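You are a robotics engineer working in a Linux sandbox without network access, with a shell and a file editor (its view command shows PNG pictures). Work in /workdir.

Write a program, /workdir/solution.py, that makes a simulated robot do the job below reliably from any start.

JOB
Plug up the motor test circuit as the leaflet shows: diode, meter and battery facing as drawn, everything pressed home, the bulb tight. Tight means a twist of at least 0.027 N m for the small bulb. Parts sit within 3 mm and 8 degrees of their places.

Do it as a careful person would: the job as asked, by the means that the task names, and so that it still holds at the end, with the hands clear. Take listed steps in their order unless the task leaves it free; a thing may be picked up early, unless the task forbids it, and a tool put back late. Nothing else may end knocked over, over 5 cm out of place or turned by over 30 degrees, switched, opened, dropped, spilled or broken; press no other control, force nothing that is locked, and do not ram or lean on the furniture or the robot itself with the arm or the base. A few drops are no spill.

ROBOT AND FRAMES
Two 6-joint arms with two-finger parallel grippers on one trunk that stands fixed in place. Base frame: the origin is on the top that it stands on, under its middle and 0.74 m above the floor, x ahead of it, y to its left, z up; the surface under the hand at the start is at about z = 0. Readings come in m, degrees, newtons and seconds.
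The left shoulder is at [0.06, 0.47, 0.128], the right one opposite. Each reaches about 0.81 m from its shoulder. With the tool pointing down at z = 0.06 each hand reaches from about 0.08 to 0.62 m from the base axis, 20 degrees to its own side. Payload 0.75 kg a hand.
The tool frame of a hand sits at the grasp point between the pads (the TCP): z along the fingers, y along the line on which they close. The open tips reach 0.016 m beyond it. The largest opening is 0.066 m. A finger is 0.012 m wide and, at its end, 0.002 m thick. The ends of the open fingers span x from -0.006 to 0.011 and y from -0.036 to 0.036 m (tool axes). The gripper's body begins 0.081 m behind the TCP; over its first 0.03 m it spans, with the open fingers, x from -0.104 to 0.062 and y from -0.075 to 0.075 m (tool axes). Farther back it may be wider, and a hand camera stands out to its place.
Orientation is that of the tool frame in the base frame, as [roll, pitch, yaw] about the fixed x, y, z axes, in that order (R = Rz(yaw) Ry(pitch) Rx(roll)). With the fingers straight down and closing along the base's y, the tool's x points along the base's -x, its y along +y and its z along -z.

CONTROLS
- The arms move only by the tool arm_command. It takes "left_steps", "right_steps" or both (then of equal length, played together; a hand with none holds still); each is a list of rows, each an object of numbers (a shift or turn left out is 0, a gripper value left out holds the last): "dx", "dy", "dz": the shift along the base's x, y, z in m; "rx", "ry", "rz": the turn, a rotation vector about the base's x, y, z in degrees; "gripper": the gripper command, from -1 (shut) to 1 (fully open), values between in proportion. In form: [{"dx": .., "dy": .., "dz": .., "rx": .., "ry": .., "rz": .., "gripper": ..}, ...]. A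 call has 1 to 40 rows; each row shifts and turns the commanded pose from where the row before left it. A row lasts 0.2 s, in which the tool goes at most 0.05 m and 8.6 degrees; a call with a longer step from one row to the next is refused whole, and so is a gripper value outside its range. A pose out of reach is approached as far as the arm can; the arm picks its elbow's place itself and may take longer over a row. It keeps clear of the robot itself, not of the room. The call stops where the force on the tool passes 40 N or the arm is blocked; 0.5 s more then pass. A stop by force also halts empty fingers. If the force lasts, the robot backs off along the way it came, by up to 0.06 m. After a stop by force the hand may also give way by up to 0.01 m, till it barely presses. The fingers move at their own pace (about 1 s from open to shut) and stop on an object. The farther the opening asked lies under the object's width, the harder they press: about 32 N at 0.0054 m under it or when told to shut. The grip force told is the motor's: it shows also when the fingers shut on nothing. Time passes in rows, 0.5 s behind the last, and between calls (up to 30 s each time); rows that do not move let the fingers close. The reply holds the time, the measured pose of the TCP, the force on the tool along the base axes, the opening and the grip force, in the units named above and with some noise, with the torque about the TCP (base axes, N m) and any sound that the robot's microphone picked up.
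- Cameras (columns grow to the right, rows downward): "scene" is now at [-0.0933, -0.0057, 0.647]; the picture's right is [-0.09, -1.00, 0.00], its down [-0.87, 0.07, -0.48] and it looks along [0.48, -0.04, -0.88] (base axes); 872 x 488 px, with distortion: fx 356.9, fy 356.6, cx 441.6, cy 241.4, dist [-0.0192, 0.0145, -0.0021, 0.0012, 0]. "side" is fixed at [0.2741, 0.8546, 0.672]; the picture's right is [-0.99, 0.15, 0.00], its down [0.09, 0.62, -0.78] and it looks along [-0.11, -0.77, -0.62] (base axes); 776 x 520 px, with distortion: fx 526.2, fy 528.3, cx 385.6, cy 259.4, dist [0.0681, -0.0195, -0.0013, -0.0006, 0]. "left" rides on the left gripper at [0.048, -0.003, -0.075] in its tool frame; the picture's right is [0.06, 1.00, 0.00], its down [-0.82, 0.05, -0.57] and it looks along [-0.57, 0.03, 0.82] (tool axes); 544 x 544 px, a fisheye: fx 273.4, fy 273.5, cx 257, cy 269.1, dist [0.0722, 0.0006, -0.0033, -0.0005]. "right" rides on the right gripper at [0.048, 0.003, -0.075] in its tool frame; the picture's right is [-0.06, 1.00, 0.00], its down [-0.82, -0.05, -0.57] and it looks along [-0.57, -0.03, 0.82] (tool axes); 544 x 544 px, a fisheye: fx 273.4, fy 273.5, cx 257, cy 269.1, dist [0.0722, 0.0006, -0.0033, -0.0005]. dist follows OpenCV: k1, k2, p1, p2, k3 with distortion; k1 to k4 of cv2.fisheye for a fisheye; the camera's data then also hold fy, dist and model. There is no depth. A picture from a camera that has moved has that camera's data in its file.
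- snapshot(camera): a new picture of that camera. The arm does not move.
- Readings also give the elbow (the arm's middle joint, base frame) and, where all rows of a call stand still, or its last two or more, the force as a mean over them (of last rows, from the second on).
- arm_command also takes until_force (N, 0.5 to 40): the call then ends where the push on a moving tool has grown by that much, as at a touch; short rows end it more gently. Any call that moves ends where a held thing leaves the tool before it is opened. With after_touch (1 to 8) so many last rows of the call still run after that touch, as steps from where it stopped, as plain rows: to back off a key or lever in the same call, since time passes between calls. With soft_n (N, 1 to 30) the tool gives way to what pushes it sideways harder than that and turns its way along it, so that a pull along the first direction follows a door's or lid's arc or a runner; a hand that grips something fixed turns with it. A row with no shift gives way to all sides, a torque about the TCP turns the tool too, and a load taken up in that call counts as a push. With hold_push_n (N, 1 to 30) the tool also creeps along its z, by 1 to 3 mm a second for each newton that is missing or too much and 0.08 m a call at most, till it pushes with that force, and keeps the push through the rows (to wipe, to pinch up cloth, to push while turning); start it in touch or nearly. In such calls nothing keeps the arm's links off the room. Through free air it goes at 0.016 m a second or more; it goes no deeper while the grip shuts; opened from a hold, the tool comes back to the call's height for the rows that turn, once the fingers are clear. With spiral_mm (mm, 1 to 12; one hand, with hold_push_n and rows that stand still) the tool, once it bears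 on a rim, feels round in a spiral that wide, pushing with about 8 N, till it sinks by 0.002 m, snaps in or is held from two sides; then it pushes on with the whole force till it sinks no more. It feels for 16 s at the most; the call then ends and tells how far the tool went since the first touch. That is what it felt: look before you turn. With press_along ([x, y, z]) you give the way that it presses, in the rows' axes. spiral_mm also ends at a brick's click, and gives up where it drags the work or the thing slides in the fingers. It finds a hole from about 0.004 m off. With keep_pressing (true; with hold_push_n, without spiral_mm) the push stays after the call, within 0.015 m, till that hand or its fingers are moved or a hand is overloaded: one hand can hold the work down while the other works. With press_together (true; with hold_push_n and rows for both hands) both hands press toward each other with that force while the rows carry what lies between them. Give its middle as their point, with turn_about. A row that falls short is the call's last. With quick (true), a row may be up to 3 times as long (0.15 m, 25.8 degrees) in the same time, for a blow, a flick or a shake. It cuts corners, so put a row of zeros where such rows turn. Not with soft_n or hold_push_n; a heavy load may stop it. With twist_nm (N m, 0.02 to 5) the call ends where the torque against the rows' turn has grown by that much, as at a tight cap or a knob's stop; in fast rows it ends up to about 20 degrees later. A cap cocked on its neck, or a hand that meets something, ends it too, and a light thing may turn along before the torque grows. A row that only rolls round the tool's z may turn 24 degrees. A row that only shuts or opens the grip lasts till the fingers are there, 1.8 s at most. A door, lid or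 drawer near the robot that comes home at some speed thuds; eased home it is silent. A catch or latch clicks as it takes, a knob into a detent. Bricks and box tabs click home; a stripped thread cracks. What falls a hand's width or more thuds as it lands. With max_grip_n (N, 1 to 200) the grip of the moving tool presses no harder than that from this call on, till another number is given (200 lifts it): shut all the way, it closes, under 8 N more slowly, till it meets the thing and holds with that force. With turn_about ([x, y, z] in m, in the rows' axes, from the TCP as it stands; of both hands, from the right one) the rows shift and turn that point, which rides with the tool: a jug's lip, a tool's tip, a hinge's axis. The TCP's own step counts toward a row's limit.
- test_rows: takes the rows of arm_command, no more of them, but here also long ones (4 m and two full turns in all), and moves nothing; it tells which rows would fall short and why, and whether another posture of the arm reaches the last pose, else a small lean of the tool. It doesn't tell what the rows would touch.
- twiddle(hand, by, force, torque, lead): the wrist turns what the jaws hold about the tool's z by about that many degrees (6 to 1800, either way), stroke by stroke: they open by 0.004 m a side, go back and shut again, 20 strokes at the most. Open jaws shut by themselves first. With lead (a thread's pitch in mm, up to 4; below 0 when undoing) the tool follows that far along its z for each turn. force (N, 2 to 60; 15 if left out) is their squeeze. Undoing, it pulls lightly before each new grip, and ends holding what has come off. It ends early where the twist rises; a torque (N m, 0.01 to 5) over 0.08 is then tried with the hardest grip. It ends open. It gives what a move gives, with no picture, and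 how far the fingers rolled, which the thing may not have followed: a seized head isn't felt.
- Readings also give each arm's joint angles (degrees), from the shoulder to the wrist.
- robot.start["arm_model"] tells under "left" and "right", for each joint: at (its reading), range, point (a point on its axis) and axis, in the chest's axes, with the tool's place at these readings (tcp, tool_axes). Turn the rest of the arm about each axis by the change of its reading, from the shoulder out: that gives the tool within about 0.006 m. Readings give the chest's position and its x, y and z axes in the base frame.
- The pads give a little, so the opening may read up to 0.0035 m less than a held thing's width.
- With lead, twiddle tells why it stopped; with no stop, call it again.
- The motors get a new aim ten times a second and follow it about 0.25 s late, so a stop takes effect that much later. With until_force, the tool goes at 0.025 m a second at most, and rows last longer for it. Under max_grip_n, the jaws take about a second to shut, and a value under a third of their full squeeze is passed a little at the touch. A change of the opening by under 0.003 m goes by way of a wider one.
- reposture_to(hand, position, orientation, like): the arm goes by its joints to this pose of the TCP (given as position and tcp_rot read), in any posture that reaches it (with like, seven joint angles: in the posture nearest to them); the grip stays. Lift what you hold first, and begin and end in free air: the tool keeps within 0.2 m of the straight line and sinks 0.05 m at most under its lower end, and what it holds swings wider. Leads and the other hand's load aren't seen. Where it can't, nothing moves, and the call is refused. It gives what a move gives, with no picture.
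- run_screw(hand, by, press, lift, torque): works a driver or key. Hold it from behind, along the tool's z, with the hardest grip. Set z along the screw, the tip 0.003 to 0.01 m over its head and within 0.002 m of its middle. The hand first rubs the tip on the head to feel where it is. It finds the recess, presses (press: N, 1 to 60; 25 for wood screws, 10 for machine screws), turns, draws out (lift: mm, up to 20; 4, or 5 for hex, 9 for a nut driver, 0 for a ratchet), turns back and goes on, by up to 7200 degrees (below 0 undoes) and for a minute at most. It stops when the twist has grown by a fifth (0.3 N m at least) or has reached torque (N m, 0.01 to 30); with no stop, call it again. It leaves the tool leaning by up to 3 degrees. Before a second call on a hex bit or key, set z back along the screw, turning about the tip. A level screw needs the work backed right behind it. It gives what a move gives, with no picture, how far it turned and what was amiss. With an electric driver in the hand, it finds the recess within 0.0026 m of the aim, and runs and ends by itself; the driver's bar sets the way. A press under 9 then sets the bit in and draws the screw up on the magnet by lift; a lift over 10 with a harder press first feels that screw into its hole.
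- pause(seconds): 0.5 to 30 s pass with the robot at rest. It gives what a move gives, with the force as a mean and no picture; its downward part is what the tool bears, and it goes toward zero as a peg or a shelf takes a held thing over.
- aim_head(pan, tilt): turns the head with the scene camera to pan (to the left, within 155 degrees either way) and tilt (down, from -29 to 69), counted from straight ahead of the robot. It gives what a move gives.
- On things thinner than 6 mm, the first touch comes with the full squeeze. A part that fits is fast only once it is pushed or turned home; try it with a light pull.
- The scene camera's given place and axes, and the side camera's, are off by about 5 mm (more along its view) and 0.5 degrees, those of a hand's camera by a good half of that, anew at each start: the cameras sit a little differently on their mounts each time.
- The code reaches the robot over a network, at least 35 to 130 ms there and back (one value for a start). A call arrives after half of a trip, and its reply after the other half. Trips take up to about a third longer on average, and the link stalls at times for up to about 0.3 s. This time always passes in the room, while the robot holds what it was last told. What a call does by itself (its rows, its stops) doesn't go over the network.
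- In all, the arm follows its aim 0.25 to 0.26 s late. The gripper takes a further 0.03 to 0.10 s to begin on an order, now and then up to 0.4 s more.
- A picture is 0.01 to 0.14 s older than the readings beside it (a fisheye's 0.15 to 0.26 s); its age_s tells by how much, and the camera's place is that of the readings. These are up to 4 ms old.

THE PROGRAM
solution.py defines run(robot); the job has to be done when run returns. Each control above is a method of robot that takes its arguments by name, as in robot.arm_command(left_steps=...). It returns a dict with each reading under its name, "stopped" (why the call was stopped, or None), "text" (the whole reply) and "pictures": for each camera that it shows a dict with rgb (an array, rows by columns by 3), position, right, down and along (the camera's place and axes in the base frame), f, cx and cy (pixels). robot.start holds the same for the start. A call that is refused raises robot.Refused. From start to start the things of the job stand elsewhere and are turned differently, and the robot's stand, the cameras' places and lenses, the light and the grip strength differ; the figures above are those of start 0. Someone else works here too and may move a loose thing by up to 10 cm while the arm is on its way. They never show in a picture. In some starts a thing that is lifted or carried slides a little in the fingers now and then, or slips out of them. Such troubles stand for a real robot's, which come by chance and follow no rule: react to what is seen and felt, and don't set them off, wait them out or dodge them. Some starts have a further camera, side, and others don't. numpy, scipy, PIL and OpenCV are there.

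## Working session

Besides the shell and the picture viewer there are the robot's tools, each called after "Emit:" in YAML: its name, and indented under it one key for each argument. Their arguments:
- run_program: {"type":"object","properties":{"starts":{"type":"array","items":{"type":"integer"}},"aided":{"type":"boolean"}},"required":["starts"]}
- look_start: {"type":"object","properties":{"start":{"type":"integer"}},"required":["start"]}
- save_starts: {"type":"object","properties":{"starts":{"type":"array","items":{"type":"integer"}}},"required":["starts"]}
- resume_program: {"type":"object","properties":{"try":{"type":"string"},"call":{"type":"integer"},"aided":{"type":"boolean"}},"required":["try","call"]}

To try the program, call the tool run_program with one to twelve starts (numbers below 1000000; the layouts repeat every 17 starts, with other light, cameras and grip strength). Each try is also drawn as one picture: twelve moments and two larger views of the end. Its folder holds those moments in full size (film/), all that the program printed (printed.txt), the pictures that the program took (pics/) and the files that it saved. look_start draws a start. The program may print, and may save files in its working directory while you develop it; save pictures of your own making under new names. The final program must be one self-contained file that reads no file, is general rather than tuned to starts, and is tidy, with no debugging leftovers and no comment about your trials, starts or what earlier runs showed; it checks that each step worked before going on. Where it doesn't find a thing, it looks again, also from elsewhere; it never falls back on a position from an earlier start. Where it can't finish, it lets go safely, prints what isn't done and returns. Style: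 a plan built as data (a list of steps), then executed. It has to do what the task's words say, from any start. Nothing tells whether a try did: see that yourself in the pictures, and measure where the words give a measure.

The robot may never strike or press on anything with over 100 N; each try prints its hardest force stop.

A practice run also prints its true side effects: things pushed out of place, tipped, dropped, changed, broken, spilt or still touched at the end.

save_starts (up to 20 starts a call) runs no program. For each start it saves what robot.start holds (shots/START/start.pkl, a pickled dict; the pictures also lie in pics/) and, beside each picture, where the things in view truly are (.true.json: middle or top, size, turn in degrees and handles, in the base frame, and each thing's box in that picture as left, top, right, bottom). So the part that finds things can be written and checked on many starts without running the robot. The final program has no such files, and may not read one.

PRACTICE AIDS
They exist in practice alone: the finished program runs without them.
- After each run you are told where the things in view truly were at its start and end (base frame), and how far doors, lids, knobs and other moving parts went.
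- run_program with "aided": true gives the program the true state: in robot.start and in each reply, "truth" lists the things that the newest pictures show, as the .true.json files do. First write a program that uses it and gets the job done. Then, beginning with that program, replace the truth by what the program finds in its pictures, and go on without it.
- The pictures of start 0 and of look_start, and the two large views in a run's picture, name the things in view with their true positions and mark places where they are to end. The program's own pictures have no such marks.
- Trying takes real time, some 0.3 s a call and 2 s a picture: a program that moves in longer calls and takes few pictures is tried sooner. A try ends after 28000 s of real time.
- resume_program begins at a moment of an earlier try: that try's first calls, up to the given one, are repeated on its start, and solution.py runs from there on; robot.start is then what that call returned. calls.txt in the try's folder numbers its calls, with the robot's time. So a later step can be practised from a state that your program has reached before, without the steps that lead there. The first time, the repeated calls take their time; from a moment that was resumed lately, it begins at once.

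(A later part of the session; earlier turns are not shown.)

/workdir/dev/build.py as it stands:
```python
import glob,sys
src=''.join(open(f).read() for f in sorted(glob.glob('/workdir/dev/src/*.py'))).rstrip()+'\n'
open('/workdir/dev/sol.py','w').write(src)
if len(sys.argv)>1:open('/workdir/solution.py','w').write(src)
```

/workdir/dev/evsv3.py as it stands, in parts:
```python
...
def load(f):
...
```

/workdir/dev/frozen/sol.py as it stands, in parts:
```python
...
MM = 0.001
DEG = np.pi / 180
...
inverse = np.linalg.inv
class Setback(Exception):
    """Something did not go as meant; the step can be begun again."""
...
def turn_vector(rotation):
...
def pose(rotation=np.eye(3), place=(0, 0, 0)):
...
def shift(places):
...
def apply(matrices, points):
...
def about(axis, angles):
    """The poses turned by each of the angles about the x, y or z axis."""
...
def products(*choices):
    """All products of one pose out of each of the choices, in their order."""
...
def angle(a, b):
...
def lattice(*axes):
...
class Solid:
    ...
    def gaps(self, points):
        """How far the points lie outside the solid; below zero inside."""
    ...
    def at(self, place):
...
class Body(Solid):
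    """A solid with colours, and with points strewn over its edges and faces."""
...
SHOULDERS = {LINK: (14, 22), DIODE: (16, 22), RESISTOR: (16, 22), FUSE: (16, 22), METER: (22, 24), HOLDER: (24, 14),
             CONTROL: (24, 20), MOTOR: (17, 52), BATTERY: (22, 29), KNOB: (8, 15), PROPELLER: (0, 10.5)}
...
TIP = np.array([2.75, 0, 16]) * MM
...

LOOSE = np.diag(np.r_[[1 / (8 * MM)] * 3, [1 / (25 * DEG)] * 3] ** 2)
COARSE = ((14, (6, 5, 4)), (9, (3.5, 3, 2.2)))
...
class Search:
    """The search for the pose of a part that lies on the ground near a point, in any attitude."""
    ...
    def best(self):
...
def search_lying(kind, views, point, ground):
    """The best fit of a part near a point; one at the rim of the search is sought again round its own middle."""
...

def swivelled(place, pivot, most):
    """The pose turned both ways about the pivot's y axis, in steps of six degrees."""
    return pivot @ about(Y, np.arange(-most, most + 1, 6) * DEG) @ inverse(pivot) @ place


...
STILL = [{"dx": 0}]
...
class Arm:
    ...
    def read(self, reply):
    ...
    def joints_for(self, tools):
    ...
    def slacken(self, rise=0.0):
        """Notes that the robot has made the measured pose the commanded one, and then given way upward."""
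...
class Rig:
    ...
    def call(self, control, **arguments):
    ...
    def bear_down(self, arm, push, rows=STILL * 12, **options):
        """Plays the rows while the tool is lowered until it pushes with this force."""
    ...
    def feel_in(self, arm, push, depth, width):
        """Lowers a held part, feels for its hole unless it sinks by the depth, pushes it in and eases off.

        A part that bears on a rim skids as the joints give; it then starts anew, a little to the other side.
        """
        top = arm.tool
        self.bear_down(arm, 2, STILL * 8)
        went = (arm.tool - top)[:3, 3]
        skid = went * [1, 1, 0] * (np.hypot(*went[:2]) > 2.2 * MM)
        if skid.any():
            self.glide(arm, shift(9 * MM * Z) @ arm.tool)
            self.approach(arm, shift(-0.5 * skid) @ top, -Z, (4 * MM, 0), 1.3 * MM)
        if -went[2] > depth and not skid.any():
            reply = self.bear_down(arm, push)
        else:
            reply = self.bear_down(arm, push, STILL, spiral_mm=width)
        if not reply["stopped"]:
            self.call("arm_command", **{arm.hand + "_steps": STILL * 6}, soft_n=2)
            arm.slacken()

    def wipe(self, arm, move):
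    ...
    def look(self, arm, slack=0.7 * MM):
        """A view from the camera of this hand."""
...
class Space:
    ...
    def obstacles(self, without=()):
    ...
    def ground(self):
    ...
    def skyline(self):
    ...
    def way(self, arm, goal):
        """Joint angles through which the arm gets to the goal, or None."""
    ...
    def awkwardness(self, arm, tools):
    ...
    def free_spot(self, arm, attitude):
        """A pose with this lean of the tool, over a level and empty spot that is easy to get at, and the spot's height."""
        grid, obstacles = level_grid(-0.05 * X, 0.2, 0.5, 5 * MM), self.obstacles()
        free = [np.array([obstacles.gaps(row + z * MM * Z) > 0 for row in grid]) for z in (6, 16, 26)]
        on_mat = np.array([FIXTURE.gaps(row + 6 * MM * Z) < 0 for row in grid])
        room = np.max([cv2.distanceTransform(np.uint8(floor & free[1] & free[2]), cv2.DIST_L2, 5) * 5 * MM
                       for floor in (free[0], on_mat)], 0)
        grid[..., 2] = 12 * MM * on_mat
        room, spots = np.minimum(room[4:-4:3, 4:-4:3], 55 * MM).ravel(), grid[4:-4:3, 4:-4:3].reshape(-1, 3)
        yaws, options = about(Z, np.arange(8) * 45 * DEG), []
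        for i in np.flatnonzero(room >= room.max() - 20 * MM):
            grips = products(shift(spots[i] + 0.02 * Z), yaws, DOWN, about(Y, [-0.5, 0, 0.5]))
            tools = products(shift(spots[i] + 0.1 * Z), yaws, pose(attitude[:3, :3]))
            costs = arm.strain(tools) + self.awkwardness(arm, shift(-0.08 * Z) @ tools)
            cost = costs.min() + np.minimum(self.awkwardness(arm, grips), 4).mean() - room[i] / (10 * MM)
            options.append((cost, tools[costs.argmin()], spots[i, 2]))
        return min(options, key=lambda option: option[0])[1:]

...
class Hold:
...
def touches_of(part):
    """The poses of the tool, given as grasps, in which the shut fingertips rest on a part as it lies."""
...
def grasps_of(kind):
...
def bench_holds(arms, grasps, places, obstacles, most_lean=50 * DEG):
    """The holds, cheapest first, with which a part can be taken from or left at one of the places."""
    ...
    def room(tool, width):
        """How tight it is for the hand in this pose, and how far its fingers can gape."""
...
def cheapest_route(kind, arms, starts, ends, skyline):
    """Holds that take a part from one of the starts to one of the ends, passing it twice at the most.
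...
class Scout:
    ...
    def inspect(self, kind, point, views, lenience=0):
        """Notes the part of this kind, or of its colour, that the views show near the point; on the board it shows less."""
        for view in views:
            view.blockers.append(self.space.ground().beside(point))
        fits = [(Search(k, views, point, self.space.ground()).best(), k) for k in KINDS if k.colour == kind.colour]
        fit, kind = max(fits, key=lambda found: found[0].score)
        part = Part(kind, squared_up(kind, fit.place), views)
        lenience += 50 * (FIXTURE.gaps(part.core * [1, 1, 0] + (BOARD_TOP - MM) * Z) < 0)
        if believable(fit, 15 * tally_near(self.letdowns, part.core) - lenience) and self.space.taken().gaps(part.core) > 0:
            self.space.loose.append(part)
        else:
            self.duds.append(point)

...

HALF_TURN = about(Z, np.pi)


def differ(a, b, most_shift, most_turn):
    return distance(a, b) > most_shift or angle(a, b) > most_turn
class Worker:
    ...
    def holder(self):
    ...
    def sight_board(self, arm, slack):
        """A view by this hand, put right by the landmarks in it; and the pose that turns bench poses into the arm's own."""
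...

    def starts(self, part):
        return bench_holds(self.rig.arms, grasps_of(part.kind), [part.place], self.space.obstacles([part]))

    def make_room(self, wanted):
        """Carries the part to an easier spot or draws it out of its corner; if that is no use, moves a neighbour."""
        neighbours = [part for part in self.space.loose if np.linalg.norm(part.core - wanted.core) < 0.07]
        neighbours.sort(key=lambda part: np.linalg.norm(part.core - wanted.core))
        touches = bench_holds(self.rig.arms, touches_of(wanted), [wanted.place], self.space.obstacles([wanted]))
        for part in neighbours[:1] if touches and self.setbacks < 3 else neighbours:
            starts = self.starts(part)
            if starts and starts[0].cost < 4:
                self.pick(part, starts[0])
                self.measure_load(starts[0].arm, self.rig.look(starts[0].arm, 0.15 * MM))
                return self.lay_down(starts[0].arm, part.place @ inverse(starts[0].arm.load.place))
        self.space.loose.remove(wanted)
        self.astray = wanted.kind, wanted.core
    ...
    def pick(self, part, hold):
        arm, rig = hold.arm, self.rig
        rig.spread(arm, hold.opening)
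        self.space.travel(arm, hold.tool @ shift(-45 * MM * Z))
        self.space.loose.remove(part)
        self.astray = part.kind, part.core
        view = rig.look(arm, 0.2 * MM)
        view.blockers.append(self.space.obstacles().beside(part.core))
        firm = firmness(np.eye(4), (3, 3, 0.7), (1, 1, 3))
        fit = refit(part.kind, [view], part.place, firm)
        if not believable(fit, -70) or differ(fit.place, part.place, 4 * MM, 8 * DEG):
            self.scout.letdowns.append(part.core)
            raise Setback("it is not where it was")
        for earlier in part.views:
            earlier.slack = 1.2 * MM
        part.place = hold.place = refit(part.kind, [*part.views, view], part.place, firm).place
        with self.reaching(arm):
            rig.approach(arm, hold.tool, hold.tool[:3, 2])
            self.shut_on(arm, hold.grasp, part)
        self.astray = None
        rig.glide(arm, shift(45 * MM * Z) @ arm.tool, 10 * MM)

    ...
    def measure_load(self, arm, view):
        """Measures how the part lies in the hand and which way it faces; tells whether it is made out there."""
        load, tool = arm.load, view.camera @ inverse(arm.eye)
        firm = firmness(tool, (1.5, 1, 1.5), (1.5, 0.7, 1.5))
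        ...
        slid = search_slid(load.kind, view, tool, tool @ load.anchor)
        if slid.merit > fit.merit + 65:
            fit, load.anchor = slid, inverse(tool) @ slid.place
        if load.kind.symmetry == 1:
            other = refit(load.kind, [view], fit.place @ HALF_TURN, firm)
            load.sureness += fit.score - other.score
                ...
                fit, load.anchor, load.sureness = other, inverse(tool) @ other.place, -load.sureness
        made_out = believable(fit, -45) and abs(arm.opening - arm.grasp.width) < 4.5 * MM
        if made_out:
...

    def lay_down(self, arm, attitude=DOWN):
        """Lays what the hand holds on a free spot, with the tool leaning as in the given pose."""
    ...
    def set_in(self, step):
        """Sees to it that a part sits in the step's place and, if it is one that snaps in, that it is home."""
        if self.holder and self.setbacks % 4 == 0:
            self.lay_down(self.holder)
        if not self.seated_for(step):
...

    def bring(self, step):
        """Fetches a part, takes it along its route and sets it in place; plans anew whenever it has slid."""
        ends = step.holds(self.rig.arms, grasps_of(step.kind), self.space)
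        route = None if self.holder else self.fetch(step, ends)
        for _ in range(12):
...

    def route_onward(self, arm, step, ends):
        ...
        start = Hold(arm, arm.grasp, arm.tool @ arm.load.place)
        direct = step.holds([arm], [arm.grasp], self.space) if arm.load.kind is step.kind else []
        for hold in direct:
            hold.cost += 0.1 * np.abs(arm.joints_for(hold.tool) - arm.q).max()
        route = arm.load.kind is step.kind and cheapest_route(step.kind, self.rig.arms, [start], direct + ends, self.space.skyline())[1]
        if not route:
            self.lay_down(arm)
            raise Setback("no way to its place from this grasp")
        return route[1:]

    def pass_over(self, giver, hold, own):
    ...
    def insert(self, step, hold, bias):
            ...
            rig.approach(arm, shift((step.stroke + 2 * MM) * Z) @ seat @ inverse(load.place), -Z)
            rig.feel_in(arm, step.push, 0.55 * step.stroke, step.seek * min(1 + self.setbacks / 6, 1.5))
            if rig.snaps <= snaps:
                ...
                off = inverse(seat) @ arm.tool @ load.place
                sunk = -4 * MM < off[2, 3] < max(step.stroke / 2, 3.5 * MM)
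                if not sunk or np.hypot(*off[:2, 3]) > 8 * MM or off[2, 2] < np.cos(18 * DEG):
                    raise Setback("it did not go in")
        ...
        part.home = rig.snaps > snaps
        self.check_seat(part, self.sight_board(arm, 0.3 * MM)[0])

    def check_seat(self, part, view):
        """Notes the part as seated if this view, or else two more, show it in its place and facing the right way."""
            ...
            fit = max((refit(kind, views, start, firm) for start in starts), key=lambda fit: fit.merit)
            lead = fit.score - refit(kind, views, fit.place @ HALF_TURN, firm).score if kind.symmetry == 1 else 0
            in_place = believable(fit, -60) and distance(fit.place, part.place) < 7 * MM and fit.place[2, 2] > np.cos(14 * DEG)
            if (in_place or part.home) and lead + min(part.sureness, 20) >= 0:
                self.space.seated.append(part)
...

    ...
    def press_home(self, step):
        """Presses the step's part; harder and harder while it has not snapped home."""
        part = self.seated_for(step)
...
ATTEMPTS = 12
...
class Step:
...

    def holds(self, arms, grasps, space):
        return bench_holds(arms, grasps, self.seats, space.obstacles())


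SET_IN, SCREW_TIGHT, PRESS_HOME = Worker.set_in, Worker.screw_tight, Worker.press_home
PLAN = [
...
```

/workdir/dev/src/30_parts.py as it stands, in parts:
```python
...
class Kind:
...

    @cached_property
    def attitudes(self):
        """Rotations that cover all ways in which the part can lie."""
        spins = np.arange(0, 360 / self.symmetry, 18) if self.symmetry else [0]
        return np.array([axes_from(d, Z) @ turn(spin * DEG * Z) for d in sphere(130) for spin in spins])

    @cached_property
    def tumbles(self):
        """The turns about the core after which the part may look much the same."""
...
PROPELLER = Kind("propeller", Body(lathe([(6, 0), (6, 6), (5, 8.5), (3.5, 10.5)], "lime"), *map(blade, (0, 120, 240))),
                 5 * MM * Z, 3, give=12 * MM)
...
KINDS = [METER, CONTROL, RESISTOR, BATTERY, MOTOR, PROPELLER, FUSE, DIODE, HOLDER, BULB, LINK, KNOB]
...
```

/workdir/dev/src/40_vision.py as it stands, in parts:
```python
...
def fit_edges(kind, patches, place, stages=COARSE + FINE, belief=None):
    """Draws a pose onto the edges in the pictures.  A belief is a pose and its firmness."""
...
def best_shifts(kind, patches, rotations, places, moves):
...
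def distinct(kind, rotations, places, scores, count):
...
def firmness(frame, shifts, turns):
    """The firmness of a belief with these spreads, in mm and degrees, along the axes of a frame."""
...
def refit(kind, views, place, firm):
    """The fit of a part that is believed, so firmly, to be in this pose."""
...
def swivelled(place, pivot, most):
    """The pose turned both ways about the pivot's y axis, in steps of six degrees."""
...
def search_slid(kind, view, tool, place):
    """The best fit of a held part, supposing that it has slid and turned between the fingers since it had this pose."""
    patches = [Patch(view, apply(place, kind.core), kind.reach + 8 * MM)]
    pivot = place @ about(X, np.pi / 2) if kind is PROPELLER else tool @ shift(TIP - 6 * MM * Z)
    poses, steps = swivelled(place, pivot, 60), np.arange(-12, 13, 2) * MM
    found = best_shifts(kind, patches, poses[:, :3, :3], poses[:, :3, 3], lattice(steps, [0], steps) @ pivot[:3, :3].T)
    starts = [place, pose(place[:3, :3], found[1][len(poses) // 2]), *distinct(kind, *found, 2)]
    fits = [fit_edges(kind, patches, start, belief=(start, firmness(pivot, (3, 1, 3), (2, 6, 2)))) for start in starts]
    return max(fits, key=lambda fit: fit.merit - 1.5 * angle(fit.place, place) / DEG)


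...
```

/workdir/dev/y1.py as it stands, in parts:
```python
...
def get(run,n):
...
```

View /workdir/v/a.png

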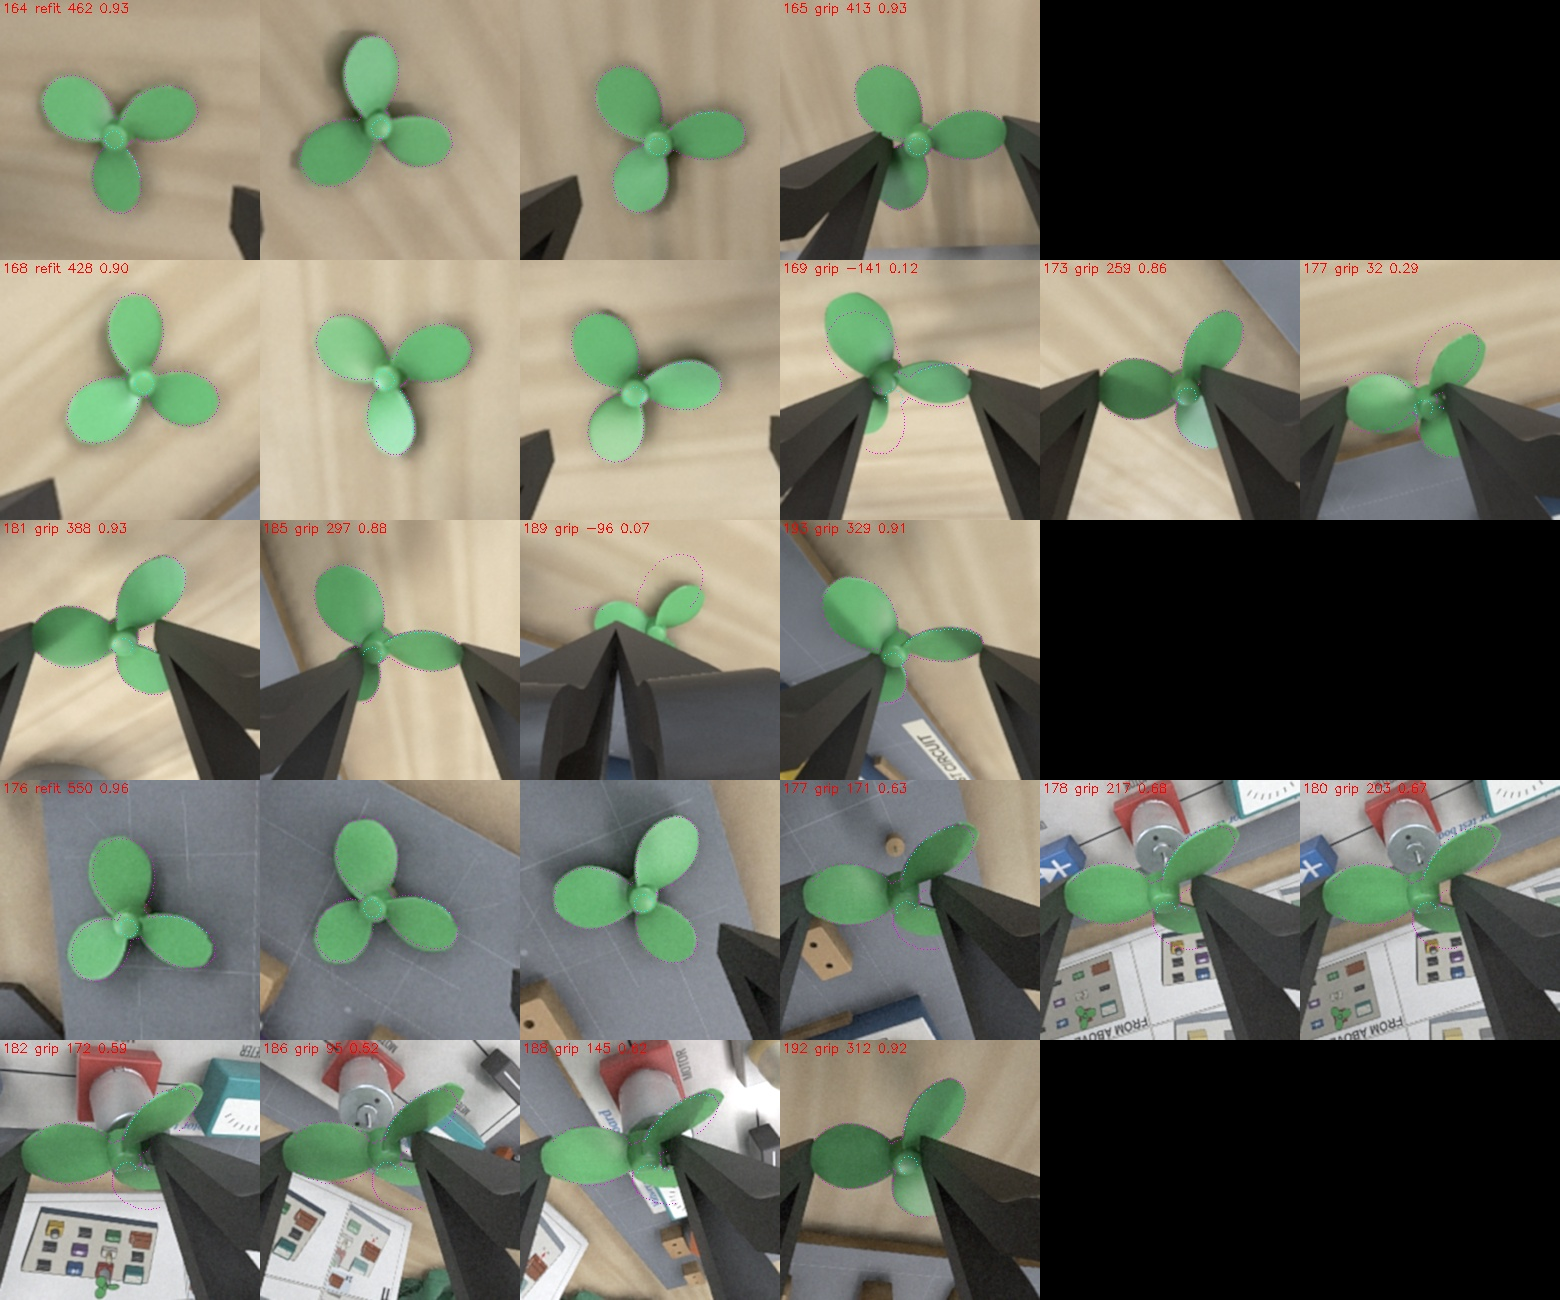

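```bash
cd /workdir/dev; python3 - <<'E'
import re
def sub(f,a,b):
    s=open('src/'+f).read();assert s.count(a)==1,(f,a,s.count(a));open('src/'+f,'w').write(s.replace(a,b))
sub('40_vision.py','''    pivot = place @ about(X, np.pi / 2) if kind is PROPELLER else tool @ shift(TIP - 6 * MM * Z)
    poses, steps = swivelled(place, pivot, 60), np.arange(-12, 13, 2) * MM
    found = best_shifts(kind, patches, poses[:, :3, :3], poses[:, :3, 3], lattice(steps, [0], steps) @ pivot[:3, :3].T)
    starts = [place, pose(place[:3, :3], found[1][len(poses) // 2]), *distinct(kind, *found, 2)]
    fits = [fit_edges(kind, patches, start, belief=(start, firmness(pivot, (3, 1, 3), (2, 6, 2)))) for start in starts]
    return max(fits, key=lambda fit: fit.merit - 1.5 * angle(fit.place, place) / DEG)
''','''    poses, steps = swivelled(place, tool @ shift(TIP - 6 * MM * Z), 60), np.arange(-12, 13, 2) * MM
    sideways, firm = [0], firmness(tool, (3, 1, 3), (2, 6, 2))
    if kind is PROPELLER:
        poses, steps = products(poses, about(Z, np.arange(-2, 3) * 8 * DEG)), steps[2:-2]
        sideways, firm = [-3 * MM, 0, 3 * MM], firmness(tool, [3] * 3, [6] * 3)
    found = best_shifts(kind, patches, poses[:, :3, :3], poses[:, :3, 3], lattice(steps, sideways, steps) @ tool[:3, :3].T)
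    starts = [place, pose(place[:3, :3], found[1][len(poses) // 2]), *distinct(kind, *found, 2)]
    fits = [fit_edges(kind, patches, start, belief=(start, firm)) for start in starts]
    return max(fits, key=lambda fit: fit.merit - 1.5 * angle(fit.place, place) / DEG)
''')
sub('30_parts.py','''    @cached_property
    def resting(self):''','''    @cached_property
    def overturns(self):
        """The tumbles that put another face on top and leave the chief piece where it is."""
        block = Body(self.body.pieces[0])
        return [t for t in self.tumbles if t[2, 2] < 0.5 and block.gaps(apply(t, block.corners)).max() < 1.5 * MM]

    @cached_property
    def resting(self):''')
E
python3 build.py; cat > y4.py <<'E'
from y1 import *
import re
print({k.name:len(k.overturns) for k in KINDS})
for f in sorted(glob.glob('/workdir/runs/028_start*/trace.txt')):
    for m in re.finditer(r'inhand #(\d+) propeller (True|False).*score (-?\d+) share ([.\d]+)',open(f).read()):
        kind,V,tool,A,P=get(f.split('/')[-2],int(m[1]));t=time.process_time();s=search_slid(kind,V[0],tool,A);t=time.process_time()-t;C=shift(kind.core)
        R=tool[:3,:3].T;print(f.split('/')[-2],m[1],m[2],m[3],m[4],'-> %.0f %.2f'%(s.score,s.share),R@(s.place@C-P@C)[:3,3]*1000,np.degrees(R@turn_vector(s.place@inverse(P))),'%.1f'%t)
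kind,V,tool,A,P=get('028_start66',46);firm=firmness(tool,(1.5,1,1.5),(1.5,.7,1.5));print(refit(kind,V,A,firm).merit,search_slid(kind,V[0],tool,A).merit)
E
python3 y4.py; ls y2.pkl
```

```text
{'meter': 2, 'speed control': 2, 'resistor': 4, 'battery': 0, 'motor': 2, 'propeller': 0, 'fuse': 4, 'diode': 4, 'bulb holder': 2, 'bulb': 0, 'link': 2, 'knob': 2}
028_start55 135 True 386 0.91 -> 392 0.92 [ 0.1 -0.1 -0.3] [-0.1  0.7 -0. ] 0.4
028_start55 136 True 397 0.91 -> 404 0.91 [ 0.1 -0.1 -0.3] [-0.1  1.   0. ] 0.2
028_start56 161 True 439 0.94 -> 437 0.94 [ 0.  -0.1 -0. ] [-0.3 -0.7 -0.1] 0.2
028_start56 167 True 349 0.90 -> 367 0.90 [-0.  -0.1  0. ] [-0.1 -0.5 -0. ] 0.2
028_start56 171 True 415 0.94 -> 411 0.94 [ 0. -0. -0.] [-0.1  0.1 -0. ] 0.2
028_start57 135 True 452 0.94 -> 452 0.94 [-0.  -0.1  0. ] [-0.2 -0.1 -0.1] 0.2
028_start57 136 True 400 0.92 -> 405 0.92 [ 0.  -0.1 -0. ] [-0.3 -0.1 -0.2] 0.2
028_start58 159 True 449 0.95 -> 451 0.94 [ 0.  -0.1  0. ] [-0.1 -0.5 -0.1] 0.2
028_start58 165 True 413 0.93 -> 405 0.92 [ 0.   0.  -0.1] [ 0.3 -0.4  0.1] 0.2
028_start58 169 False -141 0.12 -> 313 0.93 [ 4.6 -3.9  2.3] [-5.7  3.8  9.6] 0.2
028_start58 173 True 259 0.86 -> 292 0.89 [-0.1  0.5  0.3] [ 1.7 -2.9  0.4] 0.2
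028_start58 177 False 32 0.29 -> 338 0.91 [-3.5  3.9  3.4] [ 7.7 -0.1  5.8] 0.2
028_start58 181 True 388 0.93 -> 393 0.92 [ 0.1 -0.1 -0.3] [-0.7  1.1 -0.2] 0.2
028_start58 185 True 297 0.88 -> 316 0.90 [0.1 0.1 0.5] [-2.7  1.  -0.6] 0.2
028_start58 189 False -97 0.07 -> 34 0.94 [-8.3  1.5 -7.9] [12.9  4.   0.1] 0.2
028_start58 193 True 330 0.91 -> 326 0.92 [ 0.  -0.   0.1] [-0.7 -0.  -0.2] 0.2
028_start58 194 True 347 0.90 -> 345 0.89 [ 0.   0.  -0.1] [-0.1  0.3  0. ] 0.2
028_start59 200 True 341 0.90 -> 344 0.91 [ 0.2 -0.1 -0.4] [-0.2  0.7 -0.1] 0.2
028_start59 201 True 356 0.87 -> 362 0.87 [ 0.  -0.  -0.1] [-0.1  0.3 -0. ] 0.2
028_start60 159 True 449 0.95 -> 448 0.94 [ 0.  -0.1 -0. ] [-0.3 -0.5 -0.1] 0.2
028_start60 160 True 402 0.94 -> 414 0.94 [ 0.  -0.1  0. ] [-0.2 -0.6 -0.1] 0.2
028_start61 177 True 172 0.63 -> 273 0.89 [ 3.  -0.5 -3.1] [ 1.3 11.  -3.1] 0.2
028_start61 178 True 217 0.68 -> 293 0.87 [ 2.8 -0.2 -2.3] [ 2.  10.7 -3.6] 0.2
028_start61 179 True 190 0.61 -> 271 0.82 [ 4.  -0.2 -3.8] [ 2.2 12.1 -3.9] 0.2
028_start61 180 True 203 0.67 -> 278 0.85 [ 3.4 -0.3 -3.1] [ 1.5 11.7 -3.6] 0.2
028_start61 181 True 210 0.66 -> 223 0.72 [ 1.6 -0.1 -1.5] [ 0.5  5.3 -1.5] 0.2
028_start61 182 True 173 0.59 -> 294 0.86 [ 5.  -0.5 -4.9] [ 2.5 14.2 -4.5] 0.2
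028_start61 183 True 181 0.62 -> 291 0.87 [ 4.8 -0.2 -4.1] [ 3.3 14.  -4.6] 0.2
028_start61 184 True 116 0.55 -> 254 0.85 [ 4.7 -0.1 -3.8] [ 2.4 15.3 -5.3] 0.2
028_start61 185 True 119 0.53 -> 267 0.84 [ 5.2 -0.4 -4.3] [ 3.1 16.  -5.5] 0.2
028_start61 186 True 96 0.52 -> 252 0.82 [ 5.1 -0.1 -3.8] [ 3.  16.2 -5.6] 0.2
028_start61 187 True 97 0.51 -> 254 0.85 [ 5.1 -0.6 -3.9] [ 3.9 16.  -5. ] 0.2
028_start61 188 True 145 0.62 -> 245 0.88 [ 4.2 -0.3 -3.9] [ 2.4 10.7 -3.9] 0.2
028_start61 192 True 312 0.92 -> 319 0.91 [ 0.1  0.1 -0.1] [ 1.  -0.2  0.4] 0.2
028_start61 193 True 384 0.91 -> 374 0.92 [-0.   0.1  0. ] [ 0.3 -0.4  0. ] 0.2
028_start62 161 True 439 0.95 -> 438 0.94 [ 0. -0. -0.] [-0.3 -0.1 -0.1] 0.2
028_start62 162 True 424 0.93 -> 428 0.92 [ 0. -0. -0.] [-0.3 -0.1 -0.1] 0.2
028_start63 159 True 410 0.94 -> 410 0.94 [ 0.  -0.1 -0. ] [-0.3 -0.3 -0.1] 0.2
028_start63 160 True 386 0.91 -> 397 0.91 [-0.  -0.1  0. ] [-0.2 -0.3 -0.1] 0.2
028_start64 129 True 433 0.95 -> 432 0.94 [ 0.  -0.1 -0. ] [-0.4 -0.3 -0.2] 0.2
028_start64 130 True 395 0.93 -> 401 0.92 [ 0. -0. -0.] [-0.2 -0.2 -0.1] 0.2
028_start66 224 True 418 0.93 -> 418 0.93 [-0. -0.  0.] [ 0.1 -0.1  0.1] 0.2
028_start66 225 True 364 0.91 -> 364 0.90 [-0.1 -0.   0.1] [-0.1 -0.2 -0. ] 0.2
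028_start67 169 True 438 0.95 -> 440 0.95 [-0.  -0.1  0. ] [-0.2 -0.2 -0.1] 0.2
028_start67 170 True 370 0.91 -> 382 0.91 [ 0.  -0.1  0. ] [-0.2 -0.2 -0.1] 0.2
412.9065961607681 484.2611114211259ls: cannot access 'y2.pkl': No such file or directory
```

```bash
cd /workdir/dev; python3 - <<'E'
def sub(f,a,b):
    s=open('src/'+f).read();assert s.count(a)==1,(f,a,s.count(a));open('src/'+f,'w').write(s.replace(a,b))
sub('75_scout.py','(Search(k, views, point, self.space.ground()).best(), k)','(search_lying(k, views, point, self.space.ground()), k)')
sub('40_vision.py','''def swivelled(place, pivot, most):''','''def facing_lead(kind, views, fit, firm):
    """The log odds, by these views, that the part faces as fitted and not the other way."""
    return fit.score - refit(kind, views, fit.place @ HALF_TURN, firm).score if kind.symmetry == 1 else 0


def swivelled(place, pivot, most):''')
sub('40_vision.py','''LOOSE = np.diag(''','''HALF_TURN = about(Z, np.pi)
LOOSE = np.diag(''')
sub('80_job.py','''HALF_TURN = about(Z, np.pi)


''','')
sub('80_job.py','''        part.place = hold.place = refit(part.kind, [*part.views, view], part.place, firm).place
''','''        fit = refit(part.kind, [*part.views, view], part.place, firm)
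        part.place = hold.place = fit.place
        part.sureness = facing_lead(part.kind, [*part.views, view], fit, firm)
''')
sub('80_job.py','''        """Measures how the part lies in the hand and which way it faces; tells whether it is made out there."""
''','''        """Measures how the part lies in the hand, which side is up and which way it faces; tells whether it is made out."""
''')
sub('80_job.py','''        if slid.merit > fit.merit + 65:
            fit, load.anchor = slid, inverse(tool) @ slid.place
''','''        if slid.merit > fit.merit + 60 + 2 * np.linalg.norm(apply(slid.place - fit.place, load.kind.core)) / MM:
            fit, load.anchor = slid, inverse(tool) @ slid.place
        others = [refit(load.kind, [view], fit.place @ overturn, firm) for overturn in load.kind.overturns]
        other = max([fit, *others], key=lambda fit: fit.score)
        if other.score > fit.score + 22:
            fit, load.anchor, load.sureness = other, inverse(tool) @ other.place, 0
''')
sub('80_job.py','abs(arm.opening - arm.grasp.width) < 4.5 * MM','abs(arm.opening - arm.grasp.width) < load.kind.give')
sub('80_job.py','''        direct = step.holds([arm], [arm.grasp], self.space) if arm.load.kind is step.kind else []
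        for hold in direct:
            hold.cost += 0.1 * np.abs(arm.joints_for(hold.tool) - arm.q).max()
        route = arm.load.kind is step.kind and cheapest_route(step.kind, self.rig.arms, [start], direct + ends, self.space.skyline())[1]
        if not route:
            self.lay_down(arm)
            raise Setback("no way to its place from this grasp")
        return route[1:]
''','''        _, route = cheapest_route(step.kind, self.rig.arms, [start], self.direct_holds(arm, step) + ends, self.space.skyline())
        if not route:
            self.lay_down(arm)
            raise Setback("no way to its place from this grasp")
        return route[1:]

    def direct_holds(self, arm, step):
        """The holds that set the load in place as the arm has it; at a cost, those in which the fingers land a little early."""
        holds = []
        for leeway, cost in ((0, 0), (0.4 * step.stroke, 2.5)):
            for hold in bench_holds([arm], [arm.grasp], step.seats, self.space.obstacles().at(shift(-leeway * Z))):
                holds.append(replace(hold, cost=hold.cost + cost + 0.1 * np.abs(arm.joints_for(hold.tool) - arm.q).max()))
        return sorted(holds, key=lambda hold: hold.cost)
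''')
sub('80_job.py','''        if self.holder and self.setbacks % 4 == 0:
''','''        if self.holder and (self.setbacks % 4 == 0 or self.holder.load.kind is not step.kind):
''')
sub('80_job.py','''        ends = step.holds(self.rig.arms, grasps_of(step.kind), self.space)
''','''        ends = bench_holds(self.rig.arms, grasps_of(step.kind), step.seats, self.space.obstacles())
''')
sub('90_plan.py','''

    def holds(self, arms, grasps, space):
        return bench_holds(arms, grasps, self.seats, space.obstacles())
''','\n')
sub('80_job.py','''    def starts(self, part):
        return bench_holds(self.rig.arms, grasps_of(part.kind), [part.place], self.space.obstacles([part]))

    def make_room(self, wanted):
        """Carries the part to an easier spot or draws it out of its corner; if that is no use, moves a neighbour."""
        neighbours = [part for part in self.space.loose if np.linalg.norm(part.core - wanted.core) < 0.07]
        neighbours.sort(key=lambda part: np.linalg.norm(part.core - wanted.core))
        touches = bench_holds(self.rig.arms, touches_of(wanted), [wanted.place], self.space.obstacles([wanted]))
        for part in neighbours[:1] if touches and self.setbacks < 3 else neighbours:
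            starts = self.starts(part)
            if starts and starts[0].cost < 4:
                self.pick(part, starts[0])
                self.measure_load(starts[0].arm, self.rig.look(starts[0].arm, 0.15 * MM))
                return self.lay_down(starts[0].arm, part.place @ inverse(starts[0].arm.load.place))
''','''    def starts(self, part, *without):
        return bench_holds(self.rig.arms, grasps_of(part.kind), [part.place], self.space.obstacles([part, *without]))

    def easy_start(self, part, *without):
        return next((hold for hold in self.starts(part, *without)[:1] if hold.cost < 4), None)

    def make_room(self, wanted):
        """Carries the part, or else a neighbour that is in the way, to an easier spot; or draws the part out of its corner."""
        neighbours = [part for part in self.space.loose if np.linalg.norm(part.core - wanted.core) < 0.07]
        neighbours.sort(key=lambda part: np.linalg.norm(part.core - wanted.core))
        touches = bench_holds(self.rig.arms, touches_of(wanted), [wanted.place], self.space.obstacles([wanted]))
        for part in neighbours:
            hold = (not touches or self.setbacks >= 3 or self.easy_start(wanted, part)) and self.easy_start(part)
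            if hold:
                self.pick(part, hold)
                self.measure_load(hold.arm, self.rig.look(hold.arm, 0.15 * MM))
                return self.lay_down(hold.arm, part.place @ inverse(hold.arm.load.place))
''')
sub('60_space.py','''            cost = costs.min() + np.minimum(self.awkwardness(arm, grips), 4).mean() - room[i] / (10 * MM)
''','''            cost = costs.min() + sum(np.minimum(self.awkwardness(a, grips), 4).mean() for a in self.rig.arms) - room[i] / (10 * MM)
''')
sub('60_space.py','over a level and empty spot that is easy to get at, and','over a level and empty spot that both arms get at, and')
sub('50_arm.py','''        A part that bears on a rim skids as the joints give; it then starts anew, a little to the other side.
''','''        A part that bears on a rim skids as the joints give; it then starts anew, a little to the other side.
        Tells whether it felt round in vain.
''')
sub('50_arm.py','''        if -went[2] > depth and not skid.any():
            reply = self.bear_down(arm, push)
        else:
            reply = self.bear_down(arm, push, STILL, spiral_mm=width)
        if not reply["stopped"]:
            self.call("arm_command", **{arm.hand + "_steps": STILL * 6}, soft_n=2)
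            arm.slacken()
''','''        seek = -went[2] <= depth or skid.any()
        reply = self.bear_down(arm, push, STILL, spiral_mm=width) if seek else self.bear_down(arm, push)
        if not reply["stopped"]:
            self.call("arm_command", **{arm.hand + "_steps": STILL * 6}, soft_n=2)
            arm.slacken()
        return seek and not reply["stopped"]
''')
sub('80_job.py','''            rig.feel_in(arm, step.push''','''            in_vain = rig.feel_in(arm, step.push''')
sub('80_job.py','''                sunk = -4 * MM < off[2, 3] < max(step.stroke / 2, 3.5 * MM)
''','''                sunk = -4 * MM < off[2, 3] < max(step.stroke / 2, 3.5 * MM) and not (in_vain and step.kind in SHOULDERS)
''')
sub('80_job.py','''            lead = fit.score - refit(kind, views, fit.place @ HALF_TURN, firm).score if kind.symmetry == 1 else 0
''','')
sub('80_job.py','''and lead + min(part.sureness, 20) >= 0:''','''and facing_lead(kind, views, fit, firm) + min(part.sureness, 20) >= 0:''')
sub('80_job.py','''        """Presses the step's part; harder and harder while it has not snapped home."""''','''        """Presses the step's part, harder and harder while it has not snapped home; if it will not, it is set in anew."""''')
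sub('80_job.py','''        self.check_seat(part, self.sight_board(arm, 0.3 * MM)[0])
        print(f"{part.kind.name}: it sits''','''        if self.setbacks < ATTEMPTS // 2:
            self.space.seated.remove(part)
            self.astray = part.kind, part.core
            raise Setback("it does not snap home")
        self.check_seat(part, self.sight_board(arm, 0.3 * MM)[0])
        print(f"{part.kind.name}: it sits''')
E
python3 build.py; python3 -c "import sol"; grep -n "\.holds(" sol.py; ls y2.pkl; grep -n "not heard" -B2 -A2 ../runs/025_start50/printed.txt
```

```text
2-link: there was no good way to its place from where it lay
3-diode: it did not go in
4:motor: it sits in its place, but was not heard to snap home
5-battery: it is not where it was
6-cpu 147 wall 2723ls: cannot access 'y2.pkl': No such file or directory
```

```bash
cd /workdir; grep -n "" runs/025_start50/trace.txt | sed -n '/===== set_in motor/,/===== set_in propeller/p' | grep -v "follow\|registered\|glide\|spread" | cut -c1-330 | tail -32
```

```text
820:710 1288.5 ===== set_in motor 0 1 cpu 128 wall 2310
821:710 1288.5  route motor 131 974 cost 4.3 r/w38/l20/c0.2+0.8/g6.5 l/w28/l40/c1.0+0.0/g5.0 l/w28/l0/c1.0+0.0/g6.5
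825:714 1300.4  refit #144 motor moved [ 1.4 -0.7 -0.4] [ 0.1  0.4 -0.4] score 515 share 0.82
826:714 1300.4  refit #145 motor moved [ 1.3 -0.4 -0.3] [-0.1 -0.4 -0.1] score 411 share 0.79
830:718 1306.5   shut right 200.0 -> 37.2 moved [-0.1 -0.  -0. ] [ 0.3  0.1 -0.3]
833:720 1308.5  inhand #146 motor True  moved(tool) [-0.2 -0.3  0.1] [ 0.4  0.6 -0.1] score 454 share 0.93 alt [-0.2 -0.2  0.1] [ 0.1  0.7 -0.1] +6 sure 0
835:722 1312.7  inhand #147 motor True  moved(tool) [-0.  -0.2 -0.6] [ 0.5 -0.  -0.2] score 312 share 0.83 alt [-0.  -0.2 -0.6] [ 0.6 -0.1 -0.2] +5 sure 0
838:725 1318.1  offered #148 motor moved [ 2.5 -0.1  0.5] [ 1.1 -1.1  0.4] score 225 share 0.86
840:727 1320.9  offered #149 motor moved [3.2 0.1 0.8] [ 1.3 -1.7  0.2] score 248 share 0.85
844:731 1326.2   shut left 200.0 -> 26.5 moved [ 0.1 -0.4  0.1] [ 0.   0.1 -0. ]
847:734 1330.1  inhand #150 motor True  moved(tool) [-0.   0.1 -0.6] [ 0.3  1.8 -0.2] score 275 share 0.86 alt [-0.2  0.2  0.2] [-0.3  2.8 -0.7] +29 sure 0
851:737 1338.7  inhand #151 motor True  moved(tool) [ 0.2  0.2 -1.3] [-0.3  1.1 -0.4] score 243 share 0.84 alt [-0.1  0.3 -0.3] [-0.2  2.3 -0.5] +27 sure 0
858:744 1347.0   bear left 2 {} - went [ 0.2  1.6 -5.6] [-0.7 -0.5  0.1] open 26.5 part z 47.7
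859:745 1352.2    ! arm_command ['the left went: [0.0003, -0.0038, -0.0087]', 'stopped in row 1 (left hand): sank; the commanded pose is now the measured one']
860:745 1352.2   bear left 22 {'spiral_mm': 3.0} - went [ 0.  -3.5 -8.8] [-2.4 -0.7 -0.6] open 26.7 part z 39.1
861:746 1352.2  inhand #152 motor True SLID moved(tool) [-3.6  0.8 -1. ] [-1.8 -7.9 -0.9] score 222 share 0.92 alt [-3.6  0.8 -1. ] [-1.8 -7.9 -0.9] -9 sure 0
865:749 1355.8  refit #153 motor moved [ 0.3 -1.7  1.2] [ 4.5  0.9 -0.9] score 143 share 0.80
872:756 1367.8   bear left 22 {} - went [ 3.2 -3.  -2.5] [-2.  -1.7 -0.3] open 16.4 tool [ 58.8  33.8 108.1]
880:764 1378.7   bear left 27 {} - went [ 4.4 -1.9 -0.7] [-2.3 -2.1  0.5] open 18.3 tool [ 61.   33.9 109.4]
889:773 1390.7   bear left 30 {} - went [ 1.2 -1.8 -5.9] [-3.8 -3.2 -0.1] open 16.6 tool [ 56.4  35.2 107.1]
892:775 1392.5  refit #154 motor moved [ 0.7 -2.   3.1] [-0.5 -1.2 -1.1] score 235 share 0.58
893:775 1392.5  TRUTH board [0.341, -0.001, 0.024] -90.0 link(-56,-36 z22 t0 y-90) meter(56,108 z22 t0 y-90) holder(0,36 z22 t0 y-90) link(0,108 z22 t1 y90) fuse(-56,36 z22 t1 y-90) diode(56,-36 z22 t1 y-90) link(56,-108 z22 t0 y90) resistor(0,-36 z22 t0 y90) motor(57,34 z23 t4 y90) link(0,-108 z22 t0 y90) control(-56,-109 z22 t
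894:775 1392.5 ===== set_in propeller 0 1 cpu 137 wall 2516
```

```bash
cd /workdir; grep -n "" runs/025_start50/trace.txt | sed -n '/===== set_in propeller/,$p' | grep -v "follow\|registered\|glide\|spread\|refit" | cut -c1-200 | tail -42; grep TRUTH runs/025_start50/trace.txt | tail -2
```

```text
894:775 1392.5 ===== set_in propeller 0 1 cpu 137 wall 2516
895:775 1392.5  route propeller 52 510 cost 1.8 r/w49/l14/c0.5+0.1/g6.5 r/w49/l15/c0.5+1.2/g6.5
903:782 1407.9   shut right 200.0 -> 45.1 moved [0.2 0.1 2.2] [-0.   0.5  0.6]
906:784 1410.0  inhand #157 propeller True  moved(tool) [-0.1 -1.3 -1. ] [-1.6 -0.5  0.8] score 444 share 0.94 alt [-0.1 -1.4 -0.9] [-1.7 -0.7  0.8] +1 sure 0
910:787 1421.0  inhand #158 propeller True  moved(tool) [-0.1 -1.3 -1.1] [-1.5 -0.7  0.9] score 410 share 0.94 alt [-0.1 -1.3 -1.1] [-1.4 -1.   1. ] +7 sure 0
913:790 1425.1    ! arm_command ['heard: snap']
915:791 1427.4   bear right 2 {} - went [-0.1  0.8 -0.5] [ 0.1 -0.   0.1] open 44.9 part z 103.6
916:792 1435.4    ! arm_command ['the right went: [0.0013, -0.003, -0.0081]', 'heard: snap', 'stopped in row 1 (right hand): sank; the commanded pose is now the measured one']
917:792 1435.4   bear right 15 {'spiral_mm': 2.0} snap went [ 1.3 -3.  -8.3] [ 1.  -0.6 -0.1] open 44.9 part z 95.6
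929:795 1438.3  TRUTH board [0.341, -0.001, 0.024] -90.0 link(-56,-36 z22 t0 y-90) meter(56,108 z22 t0 y-90) holder(0,36 z22 t0 y-90) link(0,108 z22 t1 y90) fuse(-56,36 z22 t1 y-90) diode(56,-36 z22 t
930:795 1438.3 ===== set_in battery 2 0 cpu 139 wall 2607
931:795 1438.3  route battery 141 346 cost 1.7 l/w56/l7/c0.6+0.2/g6.5 l/w56/l15/c0.6+0.9/g6.5
936:799 1452.2 SETBACK it is not where it was
940:804 1459.8  search #168 battery at [-184.9  313.3   23.7] tilt 35 score 421 share 0.76 cpu 1.8
941:804 1459.8  route battery 67 346 cost 5.7 l/w56/l11/c1.1+3.2/g6.5 l/w56/l30/c1.1+1.3/g6.5
950:812 1473.3   shut left 200.0 -> 55.0 moved [-0.3 -1.   0.5] [0. 0. 0.]
953:814 1475.3  inhand #171 battery True  moved(tool) [-0.3  0.2 -1.5] [1.9 0.3 2.5] score 179 share 0.76 alt [-0.2  0.2 -1.5] [1.9 0.6 2.4] +1 sure 95
956:816 1479.9  inhand #172 battery True  moved(tool) [-0.3  0.2 -1.5] [1.9 0.4 2.9] score 266 share 0.76 alt [-0.1  0.2 -1.6] [2.  1.1 2.8] -17 sure 306
960:820 1485.8   bear left 2 {} - went [-0.2  0.1 -0.9] [ 0.1  0.  -0.2] open 55.0 part z 50.7
961:821 1493.3    ! arm_command ['the left went: [0.0029, -0.0027, -0.0128]', 'stopped in row 1 (left hand): sank; the commanded pose is now the measured one']
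962:821 1493.3   bear left 22 {'spiral_mm': 4.0} - went [  2.9  -2.6 -13. ] [-1.1  1.  -0.7] open 55.0 part z 37.9
963:822 1493.3  inhand #173 battery True  moved(tool) [ 0.1  0.5 -0.5] [2.  0.6 1. ] score 258 share 0.75 alt [ 0.5  0.5 -0.2] [2.2 2.7 0.9] +4 sure 523
975:832 1507.7    ! arm_command ['heard: snap']
976:832 1507.7   bear left 22 {} snap went [-0.5  1.3 -6.8] [-0.5 -0.3  0.1] open 23.5 tool [-52.6 107.7  81.2]
978:833 1509.5  TRUTH board [0.341, -0.001, 0.024] -90.0 link(-56,-36 z22 t0 y-90) meter(56,108 z22 t0 y-90) holder(0,36 z22 t0 y-90) link(0,108 z22 t1 y90) fuse(-56,36 z22 t1 y-90) battery(-56,107 z2
795 1438.3  TRUTH board [0.341, -0.001, 0.024] -90.0 link(-56,-36 z22 t0 y-90) meter(56,108 z22 t0 y-90) holder(0,36 z22 t0 y-90) link(0,108 z22 t1 y90) fuse(-56,36 z22 t1 y-90) diode(56,-36 z22 t1 y-90) link(56,-108 z22 t0 y90) resistor(0,-36 z22 t0 y90) motor(56,37 z22 t1 y90) link(0,-108 z22 t0 y90) control(-56,-109 z22 t2 y-90) bulb(0,36 z52 t0 y25) knob(-56,-109 z58 t2 y-165) propeller(56,33 z94 t1 y112)
833 1509.5  TRUTH board [0.341, -0.001, 0.024] -90.0 link(-56,-36 z22 t0 y-90) meter(56,108 z22 t0 y-90) holder(0,36 z22 t0 y-90) link(0,108 z22 t1 y90) fuse(-56,36 z22 t1 y-90) battery(-56,107 z22 t3 y-90) diode(56,-36 z22 t1 y-90) link(56,-108 z22 t0 y90) resistor(0,-36 z22 t0 y90) motor(56,37 z22 t1 y90) link(0,-108 z22 t0 y90) control(-56,-109 z22 t2 y-90) bulb(0,36 z52 t0 y25) knob(-56,-109 z58 t2 y-165) propeller(56,33 z94 t1 y112)
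```

```bash
cd /workdir/dev; for i in $(seq 56); do [ -f y2.pkl ] && break; sleep 10; done; ls -la y2.pkl
```

```text
-rw-r--r-- 1 agent agent 276864 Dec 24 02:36 y2.pkl
```

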